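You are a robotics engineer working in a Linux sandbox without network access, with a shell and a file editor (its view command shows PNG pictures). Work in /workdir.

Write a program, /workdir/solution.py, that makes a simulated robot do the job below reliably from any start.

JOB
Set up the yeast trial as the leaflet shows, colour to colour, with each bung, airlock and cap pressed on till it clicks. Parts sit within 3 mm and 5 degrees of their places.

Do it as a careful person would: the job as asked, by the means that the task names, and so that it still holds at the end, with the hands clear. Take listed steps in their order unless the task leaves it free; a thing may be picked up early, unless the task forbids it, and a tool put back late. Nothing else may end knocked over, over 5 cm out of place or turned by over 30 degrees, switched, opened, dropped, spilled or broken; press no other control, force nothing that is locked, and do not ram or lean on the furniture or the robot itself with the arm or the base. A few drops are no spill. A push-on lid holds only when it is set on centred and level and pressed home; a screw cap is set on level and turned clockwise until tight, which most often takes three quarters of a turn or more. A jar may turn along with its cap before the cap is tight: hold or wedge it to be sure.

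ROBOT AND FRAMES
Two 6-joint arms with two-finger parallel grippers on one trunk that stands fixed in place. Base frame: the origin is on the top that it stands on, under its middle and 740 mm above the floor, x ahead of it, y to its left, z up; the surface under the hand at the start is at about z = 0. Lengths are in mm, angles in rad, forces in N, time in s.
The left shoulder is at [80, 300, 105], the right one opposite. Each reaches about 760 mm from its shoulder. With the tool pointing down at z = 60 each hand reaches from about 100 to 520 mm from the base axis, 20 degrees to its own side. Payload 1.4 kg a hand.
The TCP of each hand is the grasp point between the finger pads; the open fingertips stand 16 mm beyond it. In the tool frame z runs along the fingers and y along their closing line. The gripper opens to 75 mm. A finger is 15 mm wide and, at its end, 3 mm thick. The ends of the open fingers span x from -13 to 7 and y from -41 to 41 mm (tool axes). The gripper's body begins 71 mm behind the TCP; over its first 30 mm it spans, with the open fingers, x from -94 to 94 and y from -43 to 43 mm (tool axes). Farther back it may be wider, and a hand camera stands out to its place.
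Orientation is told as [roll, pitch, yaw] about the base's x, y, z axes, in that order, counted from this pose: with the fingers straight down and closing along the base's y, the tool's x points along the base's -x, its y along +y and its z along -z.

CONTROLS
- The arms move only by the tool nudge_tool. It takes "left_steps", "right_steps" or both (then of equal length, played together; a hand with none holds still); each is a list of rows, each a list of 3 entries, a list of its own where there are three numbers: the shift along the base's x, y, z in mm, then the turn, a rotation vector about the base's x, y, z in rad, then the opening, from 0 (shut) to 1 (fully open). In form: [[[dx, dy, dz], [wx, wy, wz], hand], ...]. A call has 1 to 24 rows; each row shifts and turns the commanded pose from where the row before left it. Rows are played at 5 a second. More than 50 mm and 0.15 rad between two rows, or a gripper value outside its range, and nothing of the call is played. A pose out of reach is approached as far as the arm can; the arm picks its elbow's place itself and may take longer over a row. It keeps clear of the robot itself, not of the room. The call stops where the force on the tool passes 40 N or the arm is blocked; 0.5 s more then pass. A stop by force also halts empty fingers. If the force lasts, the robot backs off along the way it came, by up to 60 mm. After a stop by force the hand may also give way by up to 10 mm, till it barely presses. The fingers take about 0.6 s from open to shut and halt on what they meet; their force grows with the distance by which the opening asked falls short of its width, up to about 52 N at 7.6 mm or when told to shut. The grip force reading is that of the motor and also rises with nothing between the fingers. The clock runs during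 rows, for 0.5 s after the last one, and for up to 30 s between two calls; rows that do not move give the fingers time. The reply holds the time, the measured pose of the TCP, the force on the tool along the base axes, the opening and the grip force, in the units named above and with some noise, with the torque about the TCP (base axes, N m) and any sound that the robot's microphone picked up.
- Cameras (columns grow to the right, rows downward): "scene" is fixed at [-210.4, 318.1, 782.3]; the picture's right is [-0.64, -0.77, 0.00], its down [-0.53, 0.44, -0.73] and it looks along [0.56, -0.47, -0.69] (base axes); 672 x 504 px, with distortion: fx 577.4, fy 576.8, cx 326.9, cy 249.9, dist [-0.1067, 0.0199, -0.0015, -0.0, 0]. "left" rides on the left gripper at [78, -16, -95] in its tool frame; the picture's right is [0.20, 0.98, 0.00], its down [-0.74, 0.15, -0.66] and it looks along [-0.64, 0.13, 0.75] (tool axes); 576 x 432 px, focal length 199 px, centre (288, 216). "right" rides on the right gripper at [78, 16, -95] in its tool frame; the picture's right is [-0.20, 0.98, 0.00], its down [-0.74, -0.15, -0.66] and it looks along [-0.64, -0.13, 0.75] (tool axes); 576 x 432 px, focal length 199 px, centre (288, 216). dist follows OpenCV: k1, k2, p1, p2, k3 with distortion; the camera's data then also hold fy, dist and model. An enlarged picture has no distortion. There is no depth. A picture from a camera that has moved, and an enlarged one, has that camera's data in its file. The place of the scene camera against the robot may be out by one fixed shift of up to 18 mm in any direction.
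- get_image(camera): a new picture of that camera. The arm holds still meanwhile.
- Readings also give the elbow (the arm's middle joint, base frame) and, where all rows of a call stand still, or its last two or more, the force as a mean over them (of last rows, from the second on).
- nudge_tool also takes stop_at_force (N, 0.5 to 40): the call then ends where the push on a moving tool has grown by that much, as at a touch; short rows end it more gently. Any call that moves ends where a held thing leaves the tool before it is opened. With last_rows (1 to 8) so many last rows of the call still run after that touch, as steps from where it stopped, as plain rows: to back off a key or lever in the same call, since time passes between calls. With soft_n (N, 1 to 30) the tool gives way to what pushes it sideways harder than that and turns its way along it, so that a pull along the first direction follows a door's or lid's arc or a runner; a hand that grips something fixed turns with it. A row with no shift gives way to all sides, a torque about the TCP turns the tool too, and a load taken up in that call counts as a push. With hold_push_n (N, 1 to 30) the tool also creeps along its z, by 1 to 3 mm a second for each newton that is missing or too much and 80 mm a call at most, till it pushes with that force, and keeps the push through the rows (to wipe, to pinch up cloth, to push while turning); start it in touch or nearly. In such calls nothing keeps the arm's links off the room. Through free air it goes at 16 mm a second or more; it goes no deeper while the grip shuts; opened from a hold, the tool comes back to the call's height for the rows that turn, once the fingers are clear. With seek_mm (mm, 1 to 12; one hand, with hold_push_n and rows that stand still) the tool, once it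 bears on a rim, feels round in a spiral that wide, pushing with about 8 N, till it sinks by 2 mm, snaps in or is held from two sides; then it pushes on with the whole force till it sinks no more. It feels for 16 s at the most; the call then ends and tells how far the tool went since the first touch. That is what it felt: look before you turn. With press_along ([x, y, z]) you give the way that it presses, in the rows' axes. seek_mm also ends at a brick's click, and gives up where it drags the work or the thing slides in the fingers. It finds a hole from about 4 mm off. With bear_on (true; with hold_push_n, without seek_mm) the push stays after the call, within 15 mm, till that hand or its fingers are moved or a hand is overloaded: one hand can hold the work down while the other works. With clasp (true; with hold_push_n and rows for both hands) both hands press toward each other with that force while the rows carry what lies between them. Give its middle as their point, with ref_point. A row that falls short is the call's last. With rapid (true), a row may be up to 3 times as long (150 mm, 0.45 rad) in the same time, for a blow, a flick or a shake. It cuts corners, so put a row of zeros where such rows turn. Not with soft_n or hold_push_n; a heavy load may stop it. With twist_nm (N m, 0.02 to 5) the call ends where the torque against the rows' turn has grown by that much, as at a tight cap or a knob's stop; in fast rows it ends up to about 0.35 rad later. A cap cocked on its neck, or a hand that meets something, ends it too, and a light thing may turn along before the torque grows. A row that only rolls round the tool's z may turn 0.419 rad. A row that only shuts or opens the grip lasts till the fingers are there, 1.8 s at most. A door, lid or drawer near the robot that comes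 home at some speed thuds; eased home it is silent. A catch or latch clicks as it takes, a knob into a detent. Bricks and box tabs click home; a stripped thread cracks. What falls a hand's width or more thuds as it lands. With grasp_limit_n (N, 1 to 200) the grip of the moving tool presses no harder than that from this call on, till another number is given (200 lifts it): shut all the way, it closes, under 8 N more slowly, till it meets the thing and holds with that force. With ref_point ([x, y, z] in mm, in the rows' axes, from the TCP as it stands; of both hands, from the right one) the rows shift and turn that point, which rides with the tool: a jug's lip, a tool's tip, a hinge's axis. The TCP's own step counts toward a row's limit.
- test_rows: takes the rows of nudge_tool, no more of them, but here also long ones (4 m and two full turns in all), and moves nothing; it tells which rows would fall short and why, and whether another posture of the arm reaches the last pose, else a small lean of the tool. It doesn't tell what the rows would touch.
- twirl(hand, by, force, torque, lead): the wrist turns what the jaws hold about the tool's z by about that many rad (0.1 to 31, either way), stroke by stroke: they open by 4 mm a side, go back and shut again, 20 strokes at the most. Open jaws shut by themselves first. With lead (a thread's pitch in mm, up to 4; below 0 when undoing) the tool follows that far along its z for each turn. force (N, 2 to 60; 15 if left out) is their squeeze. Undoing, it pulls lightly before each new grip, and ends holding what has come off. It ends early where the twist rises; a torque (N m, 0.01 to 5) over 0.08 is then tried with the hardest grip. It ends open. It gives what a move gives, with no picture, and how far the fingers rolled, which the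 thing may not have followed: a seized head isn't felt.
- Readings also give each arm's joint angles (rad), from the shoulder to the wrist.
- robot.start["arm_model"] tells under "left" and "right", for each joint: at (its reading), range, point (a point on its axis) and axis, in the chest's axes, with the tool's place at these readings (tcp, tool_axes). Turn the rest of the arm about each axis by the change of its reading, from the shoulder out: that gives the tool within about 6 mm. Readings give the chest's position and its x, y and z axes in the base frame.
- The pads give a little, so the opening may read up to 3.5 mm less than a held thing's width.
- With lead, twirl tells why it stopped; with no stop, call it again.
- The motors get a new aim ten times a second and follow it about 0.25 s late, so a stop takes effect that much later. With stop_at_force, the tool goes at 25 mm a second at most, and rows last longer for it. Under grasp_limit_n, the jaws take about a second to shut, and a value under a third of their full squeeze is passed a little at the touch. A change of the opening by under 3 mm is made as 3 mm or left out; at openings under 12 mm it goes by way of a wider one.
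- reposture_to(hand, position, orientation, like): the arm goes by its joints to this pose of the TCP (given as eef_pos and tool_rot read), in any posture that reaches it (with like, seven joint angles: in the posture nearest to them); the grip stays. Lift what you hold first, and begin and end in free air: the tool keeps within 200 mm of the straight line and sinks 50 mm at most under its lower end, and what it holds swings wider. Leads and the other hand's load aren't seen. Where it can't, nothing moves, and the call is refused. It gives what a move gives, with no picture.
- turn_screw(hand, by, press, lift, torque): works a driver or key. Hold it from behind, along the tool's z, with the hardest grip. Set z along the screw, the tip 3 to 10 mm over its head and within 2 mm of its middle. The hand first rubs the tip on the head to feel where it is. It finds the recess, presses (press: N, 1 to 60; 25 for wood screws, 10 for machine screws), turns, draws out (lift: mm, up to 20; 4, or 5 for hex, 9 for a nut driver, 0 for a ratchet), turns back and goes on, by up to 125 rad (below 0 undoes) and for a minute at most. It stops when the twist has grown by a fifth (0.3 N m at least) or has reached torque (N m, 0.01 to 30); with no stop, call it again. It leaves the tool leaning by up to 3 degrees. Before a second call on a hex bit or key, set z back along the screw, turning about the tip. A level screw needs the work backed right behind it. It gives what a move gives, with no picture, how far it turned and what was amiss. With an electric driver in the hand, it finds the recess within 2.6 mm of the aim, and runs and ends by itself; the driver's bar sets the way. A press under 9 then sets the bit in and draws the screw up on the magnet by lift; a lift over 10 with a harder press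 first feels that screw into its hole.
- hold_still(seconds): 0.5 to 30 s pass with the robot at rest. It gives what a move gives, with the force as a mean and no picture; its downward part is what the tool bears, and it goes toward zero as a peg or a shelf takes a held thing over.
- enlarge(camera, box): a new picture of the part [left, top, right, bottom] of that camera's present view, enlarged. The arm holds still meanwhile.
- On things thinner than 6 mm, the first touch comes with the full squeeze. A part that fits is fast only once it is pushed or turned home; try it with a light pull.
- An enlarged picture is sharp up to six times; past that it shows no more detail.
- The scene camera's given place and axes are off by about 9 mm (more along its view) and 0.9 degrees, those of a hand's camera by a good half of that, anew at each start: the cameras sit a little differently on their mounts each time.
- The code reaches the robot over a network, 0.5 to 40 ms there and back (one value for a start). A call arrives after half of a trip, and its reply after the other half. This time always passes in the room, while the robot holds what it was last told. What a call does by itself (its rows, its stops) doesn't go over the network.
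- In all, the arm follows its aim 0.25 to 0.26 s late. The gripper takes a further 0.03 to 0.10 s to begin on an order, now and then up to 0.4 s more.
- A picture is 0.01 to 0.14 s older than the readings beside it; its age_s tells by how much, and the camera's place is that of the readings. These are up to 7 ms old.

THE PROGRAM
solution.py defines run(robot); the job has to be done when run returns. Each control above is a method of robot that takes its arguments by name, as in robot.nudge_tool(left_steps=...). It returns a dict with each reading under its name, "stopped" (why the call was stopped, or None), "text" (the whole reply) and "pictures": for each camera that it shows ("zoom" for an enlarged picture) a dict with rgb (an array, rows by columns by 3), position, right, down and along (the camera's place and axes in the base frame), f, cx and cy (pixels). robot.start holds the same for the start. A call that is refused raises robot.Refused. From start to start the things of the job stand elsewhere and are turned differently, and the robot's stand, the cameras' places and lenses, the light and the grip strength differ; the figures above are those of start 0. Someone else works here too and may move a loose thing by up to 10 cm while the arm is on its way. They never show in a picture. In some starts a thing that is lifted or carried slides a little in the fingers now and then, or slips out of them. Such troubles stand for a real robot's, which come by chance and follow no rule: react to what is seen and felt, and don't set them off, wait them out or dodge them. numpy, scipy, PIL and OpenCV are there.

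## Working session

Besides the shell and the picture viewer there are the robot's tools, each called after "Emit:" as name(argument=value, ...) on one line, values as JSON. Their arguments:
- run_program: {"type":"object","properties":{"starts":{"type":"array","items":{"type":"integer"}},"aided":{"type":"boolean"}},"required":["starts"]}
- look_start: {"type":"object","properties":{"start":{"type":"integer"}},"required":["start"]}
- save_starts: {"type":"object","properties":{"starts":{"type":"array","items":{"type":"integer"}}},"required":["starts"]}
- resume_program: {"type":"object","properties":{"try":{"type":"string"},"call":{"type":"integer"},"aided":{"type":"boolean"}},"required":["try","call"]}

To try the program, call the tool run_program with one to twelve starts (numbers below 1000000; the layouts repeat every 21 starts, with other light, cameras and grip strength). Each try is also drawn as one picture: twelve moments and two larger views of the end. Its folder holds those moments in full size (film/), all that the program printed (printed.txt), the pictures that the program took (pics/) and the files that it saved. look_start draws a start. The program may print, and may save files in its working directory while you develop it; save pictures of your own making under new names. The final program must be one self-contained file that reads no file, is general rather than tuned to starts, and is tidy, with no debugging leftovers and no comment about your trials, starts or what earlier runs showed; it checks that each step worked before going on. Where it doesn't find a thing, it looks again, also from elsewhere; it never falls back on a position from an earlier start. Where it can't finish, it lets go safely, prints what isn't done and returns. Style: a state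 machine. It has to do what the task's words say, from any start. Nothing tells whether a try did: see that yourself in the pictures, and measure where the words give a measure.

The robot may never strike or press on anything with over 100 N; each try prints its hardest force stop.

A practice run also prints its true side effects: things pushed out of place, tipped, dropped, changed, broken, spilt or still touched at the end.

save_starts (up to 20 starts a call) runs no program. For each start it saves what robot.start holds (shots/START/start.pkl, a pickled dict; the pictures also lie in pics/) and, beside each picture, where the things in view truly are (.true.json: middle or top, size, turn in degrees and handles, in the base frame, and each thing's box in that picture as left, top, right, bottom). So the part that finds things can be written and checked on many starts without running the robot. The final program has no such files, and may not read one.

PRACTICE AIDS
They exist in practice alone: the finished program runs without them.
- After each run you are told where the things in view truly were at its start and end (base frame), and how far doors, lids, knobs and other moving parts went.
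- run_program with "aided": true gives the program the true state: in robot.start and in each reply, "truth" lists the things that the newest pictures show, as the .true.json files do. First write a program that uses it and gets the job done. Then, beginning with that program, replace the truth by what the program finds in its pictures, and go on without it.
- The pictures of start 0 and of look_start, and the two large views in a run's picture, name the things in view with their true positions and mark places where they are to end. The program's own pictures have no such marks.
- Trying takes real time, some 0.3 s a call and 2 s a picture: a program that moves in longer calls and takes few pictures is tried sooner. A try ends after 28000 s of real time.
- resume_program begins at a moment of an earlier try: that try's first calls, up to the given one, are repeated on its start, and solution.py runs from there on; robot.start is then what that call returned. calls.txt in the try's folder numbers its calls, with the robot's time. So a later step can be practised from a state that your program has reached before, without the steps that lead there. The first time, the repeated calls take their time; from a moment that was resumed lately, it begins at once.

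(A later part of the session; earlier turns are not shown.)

```bash
cd /workdir && cat m/g_plan.py m/h_robot.py
```

```text
# ---------------------------------------------------------------- free space

CEILING = 282.0  # nothing on the table is taller
STAND_OFF = 50.0  # the length of the straight way to and from a grasp
STEPS_OFF = np.linspace(0.2, 1, 5) * STAND_OFF
JOINT_LEVERS = np.array([500, 450, 350, 220, 170, 110.0])


def apart(postures, others):
    """About how far the hand moves between each of the postures and each of the others."""
    return cdist(postures * JOINT_LEVERS, others * JOINT_LEVERS)


class World:
    """What is known of the table, and the ways that are free for the arms."""

    def __init__(self, arms):
        self.arms = arms
        self.things, self.wells = {}, None
        self.doubt = CEILING  # below this height there may be things that are not known
        self.daring = 0.0  # how much of the usual margin a grasp may do without
        self.setbacks = Counter()  # for each part, how often handling it has gone wrong
        self.random = np.random.default_rng(1)

    def other(self, arm):
        return self.arms[arm is self.arms[0]]

    def parts(self):
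        return [thing for thing in self.things.values() if thing.kind in KINDS]

    def missing(self):
        """The kinds and colours of the parts whose place is not known."""
        return [(kind, colour) for kind in KINDS for colour in COLOURS
                if f'{colour} {kind}' not in self.things]

    def missing_height(self):
        return max((max(SHAPES[kind].height, 42) for kind, _ in self.missing()), default=0)

    def support(self, part):
        """The thing that a part goes into or onto."""
        below = KINDS.index(part.kind) - 1
        return self.things.get('cork rack' if below < 0 else f'{part.colour} {KINDS[below]}')

    def seat(self, part):
        """The pose that a part has when it is home."""
        support = self.support(part)
        if part.kind == 'bottle':
            return support.pose @ self.wells[part.colour]
        return support.pose @ shift(0, 0, support.shape.height - part.shape.sinks)

    def gap(self, part):
        """How far a part that is on its seat is from home; infinite if it is not on its seat."""
        off = inverse(self.seat(part)) @ part.pose
        on_seat = length(off[:2, 3]) < 4.5 and lean(off) < 12 * DEG
        return off[2, 3] if on_seat and off[2, 3] < part.shape.catch + 5 else np.inf

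    def foreseen(self, part):
        """The world as it may be when a part's turn comes: all others up to its kind are home."""
        later = copy(self)
        later.things = dict(self.things)
        for kind, colour in itertools.product(KINDS[:KINDS.index(part.kind) + 1], COLOURS):
            other = Thing(kind, colour, np.eye(4), home=True)
            if str(other) != str(part):
                other.pose, later.things[str(other)] = later.seat(other), other
        return later

    def obstacles(self, arm, leave_out=(), parked=False):
        other = self.other(arm)
        centres, radii = other.balls(other.rest if parked else other.angles, OPEN)
        solids = TRUNK + [solid(shift(centre), (0, 0, radius), radius, 25)
                          for k, (centre, radius) in enumerate(zip(centres, radii))
                          if radius > 15 or k % 9 == 0]
        for thing in self.things.values():
            if thing not in leave_out and thing is not arm.held:
                solids += thing.solids(6 if thing.kind == 'leaflet' else 0)
        return solids

    def clearance(self, arm, angles, opening, solids, load=None):
        """The narrowest gap round the arm and its load (a part and its grasp), per posture."""
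        result = np.full(len(angles), -99.0)
        valid = np.nonzero(leeway(angles) > -0.3)[0]
        for some in np.array_split(valid, len(valid) // 200 + 1) if len(valid) else ():
            centres, radii = arm.balls(angles[some], opening)
            if load:
                part, grasp = load
                balls = part.balls()
                poses = arm.tool(angles[some]) @ inverse(grasp)
                centres = np.concatenate([centres, apply(poses, balls[:, :3])], 1)
                radii = np.r_[radii, balls[:, 3]]
            height = centres[..., 2] - radii
            height -= self.doubt * (length(centres[..., :2] - arm.foot[:2, 3]) + radii > 170)
            height *= np.where(radii < 4, 3, 1)  # fingertips may come closer to the table
            result[some] = np.min([gaps(centres, radii, solids), height.min(1),
                                   arm.own_gap(angles[some], centres[:, WRIST:], radii[WRIST:]),
                                   centres[..., 0].min(1) + 160], 0)
            if arm.barred:
                away = apart(angles[some], np.array(arm.barred)).min(1)
                result[some] = np.minimum(result[some], away / 3 - 10)
            if load and part.kind == 'bottle':
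                result[some[lean(poses) > max(20 * DEG, lean(part.pose) + 5 * DEG)]] = -99.0
        return result

    def way_out(self, arm, tool, opening, solids, load=None):
        """The best direction for a straight move away from a tool pose, and the room on it."""
        ways = unit(np.array([UP - 0.8 * tool[:3, 2], UP, 0.3 * UP - tool[:3, 2]]))
        if load and load[0].at(tool @ inverse(load[1])).gap_to(solids) < -3:
            ways, load = UP[None], None  # it sits in something
        tools = np.array([shift(way * step) @ tool for way in ways for step in STEPS_OFF])
        postures = arm.solve(tools)
        room = np.minimum(self.clearance(arm, postures, opening, solids, load) + self.daring,
                          60 * leeway(postures) - 1).reshape(len(ways), -1).clip(-6, 6)
        best = (room.min(1) + room.mean(1) / 10).argmax()
        return ways[best], room[best]

    def waypoints(self, ends, count):
        """Random postures round the way between two; most keep the hand's attitude."""
        random = self.random
        blend = np.clip(random.uniform(-0.5, 1.5, (count, 2)), 0, 1)[:, [0, 1, 1, 1, 1, 1]]
        sizes = random.uniform(0.05, 0.7, (count, 3)) * (random.random((count, 3)) < (0.6, 1, 0.4))
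        scatter = random.normal(size=(count, 6)) * sizes[:, [0, 1, 1, 2, 2, 2]]
        scatter[:, 3] -= scatter[:, 1:3].sum(1)
        postures = ends[0] + blend * (ends[1] - ends[0]) + scatter
        return postures[leeway(postures) > 0.05]

    def route(self, arm, goal, opening):
        """Postures that lead freely from the arm's present one to the goal, or None.

        Paths grow from both ends till they meet; the margin shrinks if they are slow to.
        """
        solids, load = self.obstacles(arm), arm.held and (arm.held, arm.grasp)
        ends = np.array([arm.angles, goal])
        room = self.clearance(arm, ends, opening, solids, load)

        def free(postures):
            near_end = np.minimum(room, 0.6 * margin) - 1.5 + 0.004 * margin * apart(postures, ends)
            return (self.clearance(arm, postures, opening, solids, load)
                    > np.minimum(margin, near_end.min(1)))

        def passable(starts, stops):
            spans, clear = length((stops - starts) * JOINT_LEVERS), np.ones(len(stops), bool)
            for count in 2 ** np.arange(8):
                some = clear & (spans > 14 * count)
                shares = (np.arange(count)[:, None] + 0.5) / count
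                postures = starts[some, None] + shares * (stops - starts)[some, None]
                clear[some] = free(postures.reshape(-1, 6)).reshape(-1, count).all(1)
            return clear

        def tips(tree):
            return np.array([path[-1] for path in tree])

        def cost(path):
            return (length(np.diff(path, axis=0) * JOINT_LEVERS) + 40).sum()

        trees = [[[end]] for end in ends]
        for margin, count in ((25, 0), (25, 60), (25, 200), (18, 300), (14, 500), (10, 800)):
            nodes = self.waypoints(ends, count)
            nodes = nodes[free(nodes)]
            for tree in trees:
                direct = passable(tips(tree)[[0] * len(nodes)], nodes)
                parents = np.where(direct, 0, apart(nodes, tips(tree)).argmin(1))
                joined = direct.copy()
                joined[parents > 0] = passable(tips(tree)[parents[parents > 0]], nodes[parents > 0])
                tree += [tree[parents[k]] + [nodes[k]] for k in np.nonzero(joined)[0]]
            first, second = map(tips, trees)
            distances = apart(first, second)
            pairs = np.unique([(0, 0), *enumerate(distances.argmin(1)),
                               *zip(distances.argmin(0), itertools.count())], axis=0)
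            pairs = pairs[passable(first[pairs[:, 0]], second[pairs[:, 1]])]
            if len(pairs):
                paths = [trees[0][i] + trees[1][k][::-1] for i, k in pairs]
                return min(paths, key=cost)[1:]
        return None

    def viewpoints(self, arm, targets, count, distance, facing):
        """Unlike postures that together give the best sight of the targets, in a handy order."""
        low, high = (-1.7, -0.7, -1.1, -1.3, -1.3, -1.9), (1.7, 1.5, 1.2, 1.4, 1.3, 1.9)
        angles = self.random.uniform(low, high, (8000, 6))
        tools = arm.tool(angles)
        angles = angles[(tools[:, 2, 3] > max(110, self.doubt)) & (tools[:, 2, 2] < 0.1)
                        & (np.abs(tools[:, 1, 3]) < 640) & (leeway(angles) > 0.05)]
        room = self.clearance(arm, angles, OPEN, self.obstacles(arm))
        angles = angles[room > (14 if self.doubt == CEILING else 35)]
        lens, cameras = View(arm, WIDE), arm.camera(angles)
        seen = lens.shows(apply(lens.pose @ inverse(cameras), targets), 25)
        sight = cameras[:, None, :3, 3] - targets
        worth = (seen * np.minimum(1, distance / length(sight)) ** 2
                 * np.clip(1.5 * unit(sight) @ facing, 0, 1))
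        need, novelty, chosen = np.ones(len(targets)), np.ones(len(angles)), []
        for _ in range(count):
            best = np.argmax(worth @ need * novelty)
            chosen.append(angles[best])
            need *= 1 - 0.75 * np.sqrt(worth[best])
            novelty *= 1 - 0.9 * np.exp(-(length((angles - angles[best])[:, 1:]) / 0.9) ** 2)
            novelty[best] = 0
        tour = [arm.angles]
        while chosen:
            tour.append(chosen.pop(apart(np.array(chosen), tour[-1][None]).argmin()))
        return tour[1:]


# ---------------------------------------------------------------- moving and looking

STROKE, STROKE_PACE = 16.0, 2.0  # the length of a fine move, and of each of its rows


class Rig:
    """The robot's controls in terms of the calibrated arms."""

    def __init__(self, robot):
        self.robot = robot
        self.arms = [Arm(name, robot.start) for name in ('left', 'right')]
        self.world = World(self.arms)
        self.snaps = 0

    def call(self, control, **arguments):
        """Uses one of the robot's controls, and listens for parts that snap home."""
        try:
            reply = getattr(self.robot, control)(**arguments)
        except self.robot.Refused as refusal:
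            raise Trouble(f'a call was refused: {refusal}') from refusal
        self.snaps += any('snap' in line or 'click' in line
                          for line in reply['text'].splitlines() if line.startswith('heard'))
        return reply

    def nudge(self, arm, steps, **options):
        """Plays one call's rows. Tells whether all of them were played."""
        reply = self.call('nudge_tool', **arm.rows(steps), **options)
        for each in self.arms:
            each.update(reply)
        self.reply = reply  # DEV
        trace(self, arm, reply)  # DEV
        if reply['stopped'] or re.search('measured one|out of reach', reply['text']):
            log('STOP', reply['stopped'], [k for k in reply if k not in self.robot.start and 'mean' not in k and 'allow' not in k])  # DEV
            arm.aim, arm.heading = arm.reading, np.zeros(6)
            return False
        return True

    def ask(self, arm, aims):
        """Makes sure that the robot will take the arm through these poses."""
        verdict = self.call('test_rows', **arm.rows(difference(aims[:-1], aims[1:])))['text']
        if short := re.search(r'fall short: rows? ([\d, ]*\d)', verdict):
            log('BARRED', arm.name, len(aims), verdict[:230], arm.motor_angles(aims[int(short[1].split(',')[0])]) / DEG)  # DEV
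            arm.barred += [arm.motor_angles(aims[int(row)]) for row in short[1].split(',')]
            raise Barred(f'the {arm.name} arm would fall short')

    def play(self, arm, readings, ask=True, **options):
        """Commands these poses in turn. Tells whether all of them were played."""
        aims = [arm.aim]
        for reading in readings:
            start, step = aims[-1], difference(aims[-1], reading)
            count = int(max(length(step[:3]) / 49, length(step[3:]) / 0.148)) + 1
            aims += [moved(start, step * (k + 1) / count) for k in range(count)]
        for first in range(0, len(aims) - 1, 24):
            some = np.array(aims[first:first + 25])
            if ask:
                self.ask(arm, some)
            for aim in some[1:]:
                arm.command(aim)
            if not self.nudge(arm, difference(some[:-1], some[1:]), **options):
                return False
        return True

    def sweep(self, arm, postures, pace=1.0):
        """Goes through the postures, easing into and out of each."""
        path = [arm.angles]
        for goal in postures:
            start = path[-1]
            trail = arm.motor_pose(np.linspace(start, goal, 9))
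            steps = difference(trail[:-1], trail[1:])
            size = 8 * max(length(steps[:, :3]).max() / 48, length(steps[:, 3:]).max() / 0.145)
            share = np.linspace(0, 1, int(1.3 * size / pace) + 3)[1:, None]
            share -= 0.3 * np.sin(2 * np.pi * share) / (2 * np.pi)
            path += [*(start + (goal - start) * share), goal]
        if not self.play(arm, arm.motor_pose(np.array(path[1:]))):
            raise Trouble(f'the {arm.name} arm was stopped on its way')

    def travel(self, arm, goal):
        for _ in range(4):
            postures = self.world.route(arm, goal, max(arm.opening, arm.width))
            if postures is None:
                break
            with suppress(Barred):
                return self.sweep(arm, postures, 0.7 if arm.held else 1.0)
        raise Trouble(f'the {arm.name} arm finds no free way')

    def follow(self, arm, postures, lag=None, **options):
        """Goes through nearby postures. Tells whether nothing stopped the arm.

        The commands run ahead by lag, or else by as much as the joints are likely to trail.
        """
        if not leeway(postures).min() > -3 * DEG:
            raise Trouble(f'the {arm.name} arm cannot reach there')
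        if lag is None:
            turning = np.abs(postures[-1] - arm.angles) > DRAG / 2
            heading = np.sign(np.diff([arm.angles, *postures], axis=0))
            lag = arm.lag() + turning * DRAG * (heading - arm.heading)
        aims = postures + lag - yielding(postures, arm.push)
        return self.play(arm, arm.motor_pose(np.clip(aims, LOWER, UPPER)), **options)

    def glide(self, arm, tool, step=10.0, **options):
        """Moves the tool straight to a true pose, by this many millimetres a row."""
        start = arm.tool()
        change = difference(start, tool)
        count = int(max(length(change[:3]) / step, length(change[3:]) / (0.008 * step))) + 1
        poses = np.array([moved(start, change * (k + 1) / count) for k in range(count)])
        return self.follow(arm, arm.solve(poses), **options)

    def creep(self, arm, step):
        """Goes on from the end of a stroke, at its pace."""
        return self.glide(arm, shift(step) @ arm.tool(), STROKE_PACE, lag=arm.lag())

    def stroke(self, arm, goal, way=UP, gain=1.0):
        """Backs off along a way, and brings the tool or its load to a true pose at a steady pace.

        Friction ends all such strokes alike, so each makes good what the one before it missed.
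        """
        grasp = arm.grasp if arm.held else np.eye(4)
        start = arm.tool() @ inverse(grasp)
        step = difference(start, goal)
        step[3:] *= length(step[3:]) > 1.2 * DEG
        back = np.r_[STROKE / 2, STROKE:-1:-STROKE_PACE]
        postures = arm.solve(np.array([shift(each * way) for each in back])
                             @ moved(start, gain * step) @ grasp)
        postures[:, 0] -= 4 * BACKLASH[0] * back / STROKE
        if not self.follow(arm, postures, arm.lag()):
            raise Trouble(f'the {arm.name} hand met something')

    def bear(self, arm, tool, push, lag):
        """Pushes down with this force from a true pose, or from where the tool is if that is lower.

        No other call comes between two pushes, since only the reply to a move tells of sounds.
        """
        arm.push = push
        tool = shift(min(0, arm.tool()[2, 3] - tool[2, 3]) * UP) @ tool
        return self.follow(arm, arm.solve(tool[None]), lag, ask=False)

    def settle(self, arm, tool, way=UP, within=1.5):
        """Brings the empty hand to a true pose, unless something holds the arm up."""
        free = self.glide(arm, tool, 5)
        if not free or (arm.force[2] > 4.5 and difference(arm.tool(), tool)[2] < -5.5):
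            arm.barred.append(arm.solve(tool))
            raise Trouble(f'the {arm.name} arm met something')
        first = difference(arm.tool(), tool); tries = 0  # DEV
        for gain in (1, 1, 0.5):
            if length(difference(arm.tool(), tool)[:3]) > within + 2 * (arm.angles[2] < STRAIGHT):
                self.stroke(arm, tool, way, gain)
                tries += 1  # DEV
        log('   settle', first[:3], first[3:] / DEG, tries, difference(arm.tool(), tool) / [1, 1, 1, DEG, DEG, DEG])  # DEV

    def set_fingers(self, arm, opening, **options):
        arm.opening = min(opening, OPEN)
        self.nudge(arm, np.zeros((1, 6)), **options)

    def parked(self, arm):
        return np.abs(arm.angles - arm.rest).max() < 0.1

    def park(self, arm):
        if not self.parked(arm):
            self.travel(arm, arm.rest)

    def look(self, arm):
        picture = self.call('get_image', camera=arm.name)['pictures'][arm.name]
        return View(arm, picture, self.world.other(arm))

    def tour(self, arm, targets, count, distance, facing=UP):
        """Views of the targets from as many of this number of postures as the arm gets to."""
        views = []
        self.park(self.world.other(arm))
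        for posture in self.world.viewpoints(arm, targets, count, distance, facing):
            with suppress(Trouble):
                self.travel(arm, posture)
                views.append(self.look(arm))
        return views

    def zoom(self, arm, points):
        """An enlarged view of the points, or None where they lie outside the picture."""
        lens = View(arm, WIDE)
        pixels = lens.project(points[lens.shows(points, past_hand=False)])[0]
        if len(pixels) < len(points) / 2:
            return None
        low, high = pixels.min(0), pixels.max(0)
        half = lens.size / 2 * np.clip(((high - low + 24) / lens.size).max() * 1.1, 1 / 6, 0.9)
        middle = np.clip((low + high) / 2, half, lens.size - half)
        box = np.r_[middle - half, middle + half].round().astype(int).tolist()
        picture = self.call('enlarge', camera=arm.name, box=box)['pictures']['zoom']
        return View(arm, picture, self.world.other(arm))
```

```bash
cd /workdir && cat m/j_grasp.py m/i_survey.py; cat tmp/d3.py; cat tmp/mc.py
```

```text
# ---------------------------------------------------------------- choosing grasps

SPIN = 6 * DEG
SPINS = turn(2, np.arange(60) * SPIN)
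HOVER = 8.0                        # how far over its seat a part is first lined up
WIDE_GAP, NARROW_GAP = 22.0, 14.0  # how much wider than a part the fingers take and leave it
DETOUR_COST = 6.0                  # of putting a part down on the way, to take it anew
DEAD_END_COST = 99.0               # of putting it where it cannot be seated from in one move


@dataclass
class Grasps:
    """Tool poses in a part's frame: before the fingers shut, and once they have turned it."""
    before: np.ndarray
    after: np.ndarray
    costs: np.ndarray
    width: float
    gap: float = WIDE_GAP

    def shut(self, costs):
        return replace(self, before=self.after, costs=costs)


def grasps(arm, part, grips, width, gap=WIDE_GAP, tilt_step=10, skews=(0,), cost=0.0):
    """The ways in which the hand fits round a part at these grips; the first grips cost least."""
    choices = list(itertools.product(enumerate(grips), range(-180, 180, tilt_step), skews))
    before, after = (np.array([shift(0, 0, height) @ turn(0, share * skew * DEG)
                               @ turn(1, np.pi - tilt * DEG) @ shift(-x, 0, -z)
                               for (_, (height, x, z)), tilt, skew in choices]) for share in (1, 0))
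    costs = np.array([cost + 0.6 * rank + abs(skew) / 12 for (rank, _), _, skew in choices])
    fits = np.ones(len(choices), bool)
    for poses, wider, least in ((before, gap, 2), (after, 2, 0)):
        hand = arm.hand_balls(width + wider)
        fits &= gaps(apply(poses, hand[:, :3]), hand[:, 3], part.at(np.eye(4)).solids()) > least
    return Grasps(before[fits], after[fits], costs[fits], width, gap)


def firm_grasps(arm, part):
    return grasps(arm, part, part.shape.grips, part.shape.width)


def stretched_grasps(arm, part):
    """Sets of grasps that reach farther, and are only good for bringing a part nearer."""
    skews = (0, -12, 12, -24, 24) if part.kind == 'airlock' else (0,)
    return [grasps(arm, part, grips, width, NARROW_GAP + 2, 2, skews, 3 + 2 * rank)
            for rank, (width, *grips) in enumerate(part.shape.far_grips)]


@dataclass
class Stance:
    """A pose of the tool at a part, and the direction in which the open hand leaves it."""
    cost: float
    arm: Arm
    tool: np.ndarray
    way: np.ndarray
    grasp: np.ndarray
    width: float
    opening: float


class Stances:
    """The ways in which an arm can 'take', 'leave' or 'seat' a part in one pose."""

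    def __init__(self, world, arm, part, pose, role, choices):
        self.world, self.arm, self.role = world, arm, role
        self.part, self.pose, self.grasps = part, pose, choices
        self.opening = choices.width + (choices.gap if role == 'take' else NARROW_GAP)
        self.solids = world.obstacles(arm, [part], parked=True)
        useful = np.isfinite(choices.costs)
        self.tools = pose @ SPINS @ choices.before[:, None]
        angles, slant = np.full(self.tools.shape[:2] + (6,), np.nan), np.abs(self.tools[..., 2, 1])
        angles[useful] = arm.solve(self.tools[useful])
        valid = (leeway(angles) > 0.04) & (slant < 0.6 + 0.1 * world.daring)
        angles = angles[valid]
        room = world.clearance(arm, angles, self.opening, self.solids) + world.daring
        push = max(3, part.shape.force * (role == 'seat'))
        self.costs, self.ways = np.full(valid.shape, np.inf), {}
        crowding = np.interp(room, (-1, 3, 6, 12, 25), (12, 3.3, 1.7, 0.8, 0.4), left=np.inf)
        self.costs[valid] = (crowding + 0.2 / leeway(angles) + 10 * slant[valid]
                             + length(yielding(angles, push) * (6, 6, 6, 6, 12, 12)))
        whims = world.random.uniform(0, min(world.setbacks[str(part)], 3), len(choices.costs))
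        self.costs += (choices.costs + whims)[:, None]  # after a setback, other grasps get a turn
        if role == 'seat':
            ahead = [np.roll(np.isfinite(self.costs), k, 1)
                     for k in range(int(part.shape.twist / SPIN) + 1)]
            self.costs += 1.7 * SPIN * (~np.logical_and.accumulate(ahead)).sum(0)

    def elsewhere(self, pose, role):
        """The stances in another pose of the part, with the grasps that are of use in this one."""
        choices = self.grasps.shut(np.where(np.isfinite(self.costs.min(1)), 0, np.inf))
        return Stances(self.world, self.arm, self.part, pose, role, choices)

    def best(self, index):
        """The cheapest stance with one grasp that can also be reached and left, or None."""
        grasp = self.grasps.after[index]
        while np.isfinite(self.costs[index].min()):
            key = (index, self.costs[index].argmin())
            if key not in self.ways:
                self.ways[key] = self.way(self.tools[key], grasp)
            if self.ways[key] is not None:
                return Stance(self.costs[key], self.arm, self.tools[key], self.ways[key], grasp,
                              self.grasps.width, self.opening)
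            self.costs[key] = np.inf
        return None

    def cheapest(self):
        """The cheapest stance with any of the grasps, or None."""
        while np.isfinite(least := self.costs.min(initial=np.inf)):
            stance = self.best(self.costs.min(1).argmin())
            if stance and stance.cost <= least:
                return stance
        return None

    def way(self, tool, grasp):
        """The direction in which the hand comes and goes, or None where it has no room."""
        world, arm, part = self.world, self.arm, self.part
        if self.role == 'seat':
            rise = np.linspace(0, part.shape.sinks + HOVER + STROKE, 5)
            postures = arm.solve(np.array([shift(each * UP) @ tool for each in rise]))
            room = world.clearance(arm, postures, self.opening, self.solids) + world.daring
            if leeway(postures).min() < 0.03 or room.min() < 3:
                return None
        elif world.way_out(arm, tool, self.grasps.width, self.solids, (part, grasp))[1].min() < 1:
            return None
        solids = self.solids + part.at(self.pose).solids()
        way, room = world.way_out(arm, tool, self.opening, solids)
        return way if room.min() > 1 else None


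# ---------------------------------------------------------------- planning moves

@dataclass
class Move:
    """A plan to take a part with one arm and to 'seat', 'refit' or 'leave' it at a goal."""
    cost: float
    part: Thing
    take: Stance
    goal: np.ndarray
    role: str


def cheapest(choices):
    return min(filter(None, choices), key=lambda choice: choice.cost, default=None)


def pair_up(take, leave):
    """The cheapest move that has the same grasp in both poses, or None."""
    while True:
        totals = take.costs.min(1) + leave.costs.min(1)
        index = totals.argmin()
        if np.isinf(totals[index]):
            return None
        start, end = take.best(index), leave.best(index)
        if start and end and start.cost + end.cost <= totals[index]:
            return Move(totals[index], take.part, start, leave.pose, leave.role)


def roomy_spots(world, part):
    """Free spots on the table: between the arms, and then part of the way there from a far part."""
    solids = TRUNK + [each for thing in world.things.values() for each in thing.solids()
                      if all(thing is not arm.held for arm in world.arms)]
    spots = np.array(list(itertools.product(range(160, 701, 30), range(-450, 451, 30), [0.0])))
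    room = gaps(spots[:, None] + 15 * UP, 0, solids)
    foot = min((arm.foot[:3, 3] for arm in world.arms), key=lambda foot: length(foot - part.middle))
    gain = length((part.middle - foot)[:2]) - length((spots - foot)[:, :2])
    between = (spots[:, 0] < 470) & (np.abs(spots[:, 1]) < 370)
    nearer = ~between & (gain > 50)
    for allowed, ideal, count in ((between, (300, 0, 0), 8), (nearer, part.middle, 4)):
        worth = np.minimum(room, 100) - 0.15 * length(spots - ideal)
        allowed = allowed & (room > 58)
        for _ in range(count):
            if allowed.any():
                spot = spots[allowed][worth[allowed].argmax()]
                allowed &= length(spots - spot) > 110
                yield spot


def resting_places(world, part):
    """Poses on roomy spots: as the part should lie, and else as it does lie.

    A part that is upside down is turned over in two moves, so it should lie on its side.
    """
    lying = part.kind == 'airlock' or (part.kind != 'bottle' and lean(part.pose) > 135 * DEG)
    tilts = [lying * np.pi / 2]
    if abs(lean(part.pose) - tilts[0]) > 20 * DEG and not any(arm.held for arm in world.arms):
        tilts.append(lean(part.pose))
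    for spot, tilt in itertools.product(roomy_spots(world, part), tilts):
        for yaw in range(0, 360, 30) if np.sin(tilt) > 0.2 else (0,):
            attitude = turn(2, yaw * DEG) @ turn(1, tilt)
            pose = shift(spot) @ attitude @ shift(0, 0, -part.shape.height / 2)
            yield shift(0, 0, -resting_height(part.shape, pose)) @ pose


def in_the_way(world, part):
    """The loose parts that lie where a part is to go."""
    seated = part.at(world.seat(part))
    return [other for other in world.parts()
            if not other.home and other is not part and seated.gap_to(other.solids()) < 2]


def firm_stances(world, part, pose, role):
    """For each arm, the stances with a firm grasp of a part in a pose."""
    return [Stances(world, arm, part, pose, role, firm_grasps(arm, part)) for arm in world.arms]


def plan_seating(world, part):
    """The move that brings a part to its seat, or takes hold of it there if it is not yet home."""
    if in_the_way(world, part):
        return None
    seat = world.seat(part)
    role = 'take' if np.isinf(world.gap(part)) else 'seat'
    takes = firm_stances(world, part, part.pose, role)
    if role == 'take':
        return cheapest(pair_up(take, take.elsewhere(seat, 'seat')) for take in takes)
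    stance = cheapest(take.cheapest() for take in takes)
    return stance and Move(0.0, part, stance, seat, 'refit')


def ways_to_take(world, part):
    """Sets of stances at a part; with stretched grasps where the firm ones are poor."""
    takes = firm_stances(world, part, part.pose, 'take')
    firm = cheapest(take.cheapest() for take in takes)
    if not firm or firm.cost > DETOUR_COST:
        takes += [Stances(world, arm, part, part.pose, 'take', choices)
                  for arm in world.arms for choices in stretched_grasps(arm, part)]
    return [take for take in takes if take.cheapest()]


def plan_detour(world, part):
    """A move to a resting place; if it can be, to one from which the part can later be seated."""
    takes, later, moves = ways_to_take(world, part), world.foreseen(part), []
    seats = firm_stances(later, part, later.seat(part), 'seat')
    for pose in resting_places(world, part):
        first = cheapest(pair_up(take, take.elsewhere(pose, 'leave')) for take in takes)
        if first:
            second = cheapest(pair_up(seat.elsewhere(pose, 'take'), seat) for seat in seats)
            rest = second.cost if second else DEAD_END_COST
            moves.append(replace(first, cost=DETOUR_COST + first.cost / 2 + rest))
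        if sum(move.cost < DEAD_END_COST for move in moves) >= (8 if lean(pose) > DEG else 2):
            break
    return cheapest(moves)


def plan_vacating(world, part):
    """A detour for a part that lies in another one's seat."""
    return cheapest(plan_detour(world, other) for other in in_the_way(world, part))


def plan_clearing(world, part):
    """A detour for a neighbour that keeps the hand from a part."""
    others = [other for other in world.parts() if other is not part and not other.home]
    for other in sorted(others, key=lambda other: length(other.middle - part.middle))[:4]:
        cleared = copy(world)
        cleared.things = {name: thing for name, thing in world.things.items() if thing is not other}
        if plan_detour(cleared, part) and (move := plan_detour(world, other)):
            return move
    return None


def plan_ahead(world, part):
    """A move that helps a part which would be hard to seat from where it is when its turn comes."""
    later = world.foreseen(part)
    direct = plan_seating(later, part)
    if in_the_way(later, part) or (direct and direct.cost < 2 * DETOUR_COST):
        return None
    move = cheapest([direct, plan_detour(world, part)]) or plan_clearing(world, part)
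    return None if move is direct else move

# ---------------------------------------------------------------- the survey

class Survey:
    """Calibrates the arms and fills the world with what stands on the table."""

    def __init__(self, rig):
        self.rig, self.arms, self.world = rig, rig.arms, rig.world
        self.views = []

    def run(self):
        """Looks from above the tallest thing till all is found, then closer."""
        world = self.world
        for arm in self.arms:
            self.rig.sweep(arm, [np.r_[arm.angles[0], arm.rest[1:]]])
        table = table_grid(50).reshape(-1, 3)
        for count in (12, 7, 7):
            self.tour(table[table[:, 1] < 500], count, 300)
            if len(world.things) == 3 + len(KINDS) * len(COLOURS):
                break
        if not {'cork rack', 'white leaflet'} <= set(world.things):
            raise Trouble('the rack or the leaflet is not to be seen')
        world.doubt = world.missing_height()
        self.tour(np.array([thing.middle for thing in world.things.values()
                            if thing.kind != 'leaflet']), 10, 200)
        world.wells = self.read_labels()

    def read_labels(self):
        """Reads the rack's labels; where they are not clear, it looks at its sides from nearer."""
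        rack, things = self.world.things['cork rack'], self.world.things.values()
        front = np.sign(-rack.middle @ rack.pose[:3, 1])
        for side in (front, -front) * 3:
            if wells := find_wells(rack, self.views, things):
                return wells
            labels = label_points(rack, side)[:, 2]
            for arm in self.arms:
                self.views += self.rig.tour(arm, labels, 3, 200, side * rack.pose[:3, 1])
        raise Trouble("the rack's labels cannot be read")

    def tour(self, targets, count, distance):
        """Each arm looks at the targets on its side from several postures."""
        for arm in sorted(self.arms, key=lambda arm: self.rig.parked(arm)):
            own = targets[(length(targets - arm.foot[:3, 3]) < REACH)
                          & (targets[:, 1] * arm.side > -260)]
            self.views += self.rig.tour(arm, own, count, distance)
        self.find(self.calibrate())

    def calibrate(self):
        for arm in self.arms:
            own = [view for view in self.views if view.arm is arm]
            arm.white = table_white(own)
            arm.mount = moved(arm.mount, np.median(
                [difference(arm.mount, inverse(view.reading) @ view.reported) for view in own], 0))
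        for view in self.views:
            view.place()
        return calibrate(self.arms, self.views)

    def find(self, points):
        """Finds the things anew, after a calibration."""
        leaflet, rack = find_leaflet(points), find_block('rack', 'cork', self.views)
        stand = rack and find_block('stand', 'wood', self.views, [rack])
        found = [thing for thing in (leaflet, rack, stand) if thing]
        for usual, colour in itertools.product((True, False), COLOURS):
            have = [thing.kind for thing in found if thing.colour == colour]
            if kinds := [kind for kind in KINDS if kind not in have]:
                found += [part for _, part in find_parts(self.views, colour, kinds, found, usual)]
        self.world.things = {str(thing): thing for thing in found}
        self.level(found)

    def level(self, things):
        """Makes the plane that the things stand on z = 0."""
        standing = [thing for thing in things if thing.kind not in ('leaflet', 'airlock')
                    and lean(thing.pose) < 2 * DEG]
        feet = np.array([fit(thing, best_views(thing, self.views, 8), ON_TABLE * (1, 1, 5, 1, 1, 1))
                         [0][:3, 3] for thing in standing]).reshape(-1, 3)
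        terms, weights = np.c_[feet[:, 1], -feet[:, 0], np.ones(len(feet))], np.ones(len(feet))
        for _ in range(10):
            plane = np.linalg.solve(terms.T * weights @ terms + np.diag([1e4, 1e4, 0.01]),
                                    terms.T * weights @ -feet[:, 2])
            weights = 1 / (1 + (terms @ plane + feet[:, 2]) ** 2)
        log('level', plane * [57, 57, 1], (terms @ plane + feet[:, 2]).round(1))  # DEV
        correction = motion([0, 0, plane[2], plane[0], plane[1], 0])
        for arm in self.arms:
            arm.level = correction @ arm.level
        for view in self.views:
            view.place()
        for thing in things:
            foot = thing.pose[:3, 3]
            thing.pose = shift(apply(correction, foot)[0] - foot) @ thing.pose

from r2 import *
f,name=sys.argv[1:3]
W=load_world(f'runs/{f}.pkl');p=W.things[name];print(f,ctr(p),p.pose[:3,2].round(2))
for a in W.arms: a.angles=a.rest.copy()
for t in W.things.values():
    if length(t.middle-p.middle)<250: print('   ',t,ctr(t),t.pose[:3,0].round(2))
t=time.time();print([(k.arm.name,k.cheapest().cost) for k in ways_to_take(W,p)],plan_seating(W,p) is None,plan_detour(W,p) is None,time.time()-t)
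for a in W.arms:
    print(a.name,'flaws',a.flaws[:6]/DEG,a.flaws[6:9],a.flaws[9:12]/DEG)
    for G in [firm_grasps(a,p)]+stretched_grasps(a,p):
        tools=p.pose@SPINS@G.before[:,None];q=a.solve(tools);lw=leeway(q);v=(lw>0.04);v2=v&(np.abs(tools[...,2,1])<.6)
        v0=np.isfinite(q).all(-1)&(np.abs(tools[...,2,1])<.6)
        r=W.clearance(a,q[v2],G.width+G.gap,W.obstacles(a,[p],True)) if v2.any() else np.array([-99])
        print('     ',a.name,G.width,len(G.costs),'ik',v0.sum(),'lee',v.sum(),v2.sum(),np.sort(r)[::-1][:5])
        if v2.any():
            for k in np.argsort(-r)[:3]:
                Q=q[v2][k][None];c,rr=a.balls(Q,G.width+G.gap);h=(c[0,:,2]-rr)*np.where(rr<4,3,1)
                print('         q',Q[0]/DEG,'table',h.min().round(1),'ball',h.argmin(),len(h),'things',gaps(c,rr,W.obstacles(a,[p],True)),'way',W.way_out(a,tools[v2][k],G.width+G.gap,W.obstacles(a,[p],True)+p.solids())[1])
from w import *
from p1 import desc
R=np.random.default_rng(int(sys.argv[1]));files={}
for f in sorted(glob.glob('runs/03[2-9]_*/state.pkl')): files[int(f.split('start')[1].split('/')[0])%21]=f
for it in range(int(sys.argv[2])):
    s=int(R.integers(20));W=load_world(files[s]) if s in files else tworld(s)
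    if W.missing(): continue
    for a in W.arms: a.angles=a.rest.copy()
    p=R.choice(W.parts());W=W.foreseen(p);old=p.pose
    sol=TRUNK+[e for t in W.things.values() if t is not p for e in t.solids()];b=p.balls()
    for k in range(100):
        an=R.uniform(0,7);d=R.uniform(60,100)
        p.pose=shift(d*np.cos(an),d*np.sin(an),0)@moved(old,np.r_[0,0,0,0,0,R.uniform(-.35,.35)])
        if gaps(apply(p.pose,b[:,:3])[None],b[:,3],sol)[0]>12: break
    else: continue
    J=Job.__new__(Job);J.world=W;J.tries=Counter();J.vetted=set(W.parts());out=[];t0=time.time();start=p.middle.round();P0=p.pose
    for i in range(5):
        W.daring=0;m=J.plan()
        if m is None or KINDS.index(m.part.kind)>KINDS.index(p.kind) and m.role=='seat': break
        out.append(f'{m.part.colour[0]}{m.part.kind[:2]}:{desc(m)}d{W.daring}');m.part.pose=m.goal;m.part.home=m.role=='seat'
        if p.home: break
    print('OK' if p.home else 'FAIL',s,s in files,p,start,P0[:3,2].round(1),' '.join(out),round(time.time()-t0),flush=True)
    if not p.home: pickle.dump((s,files.get(s),str(p),P0),open(f'tmp/mcfail_{sys.argv[1]}_{it}.pkl','wb'))
```

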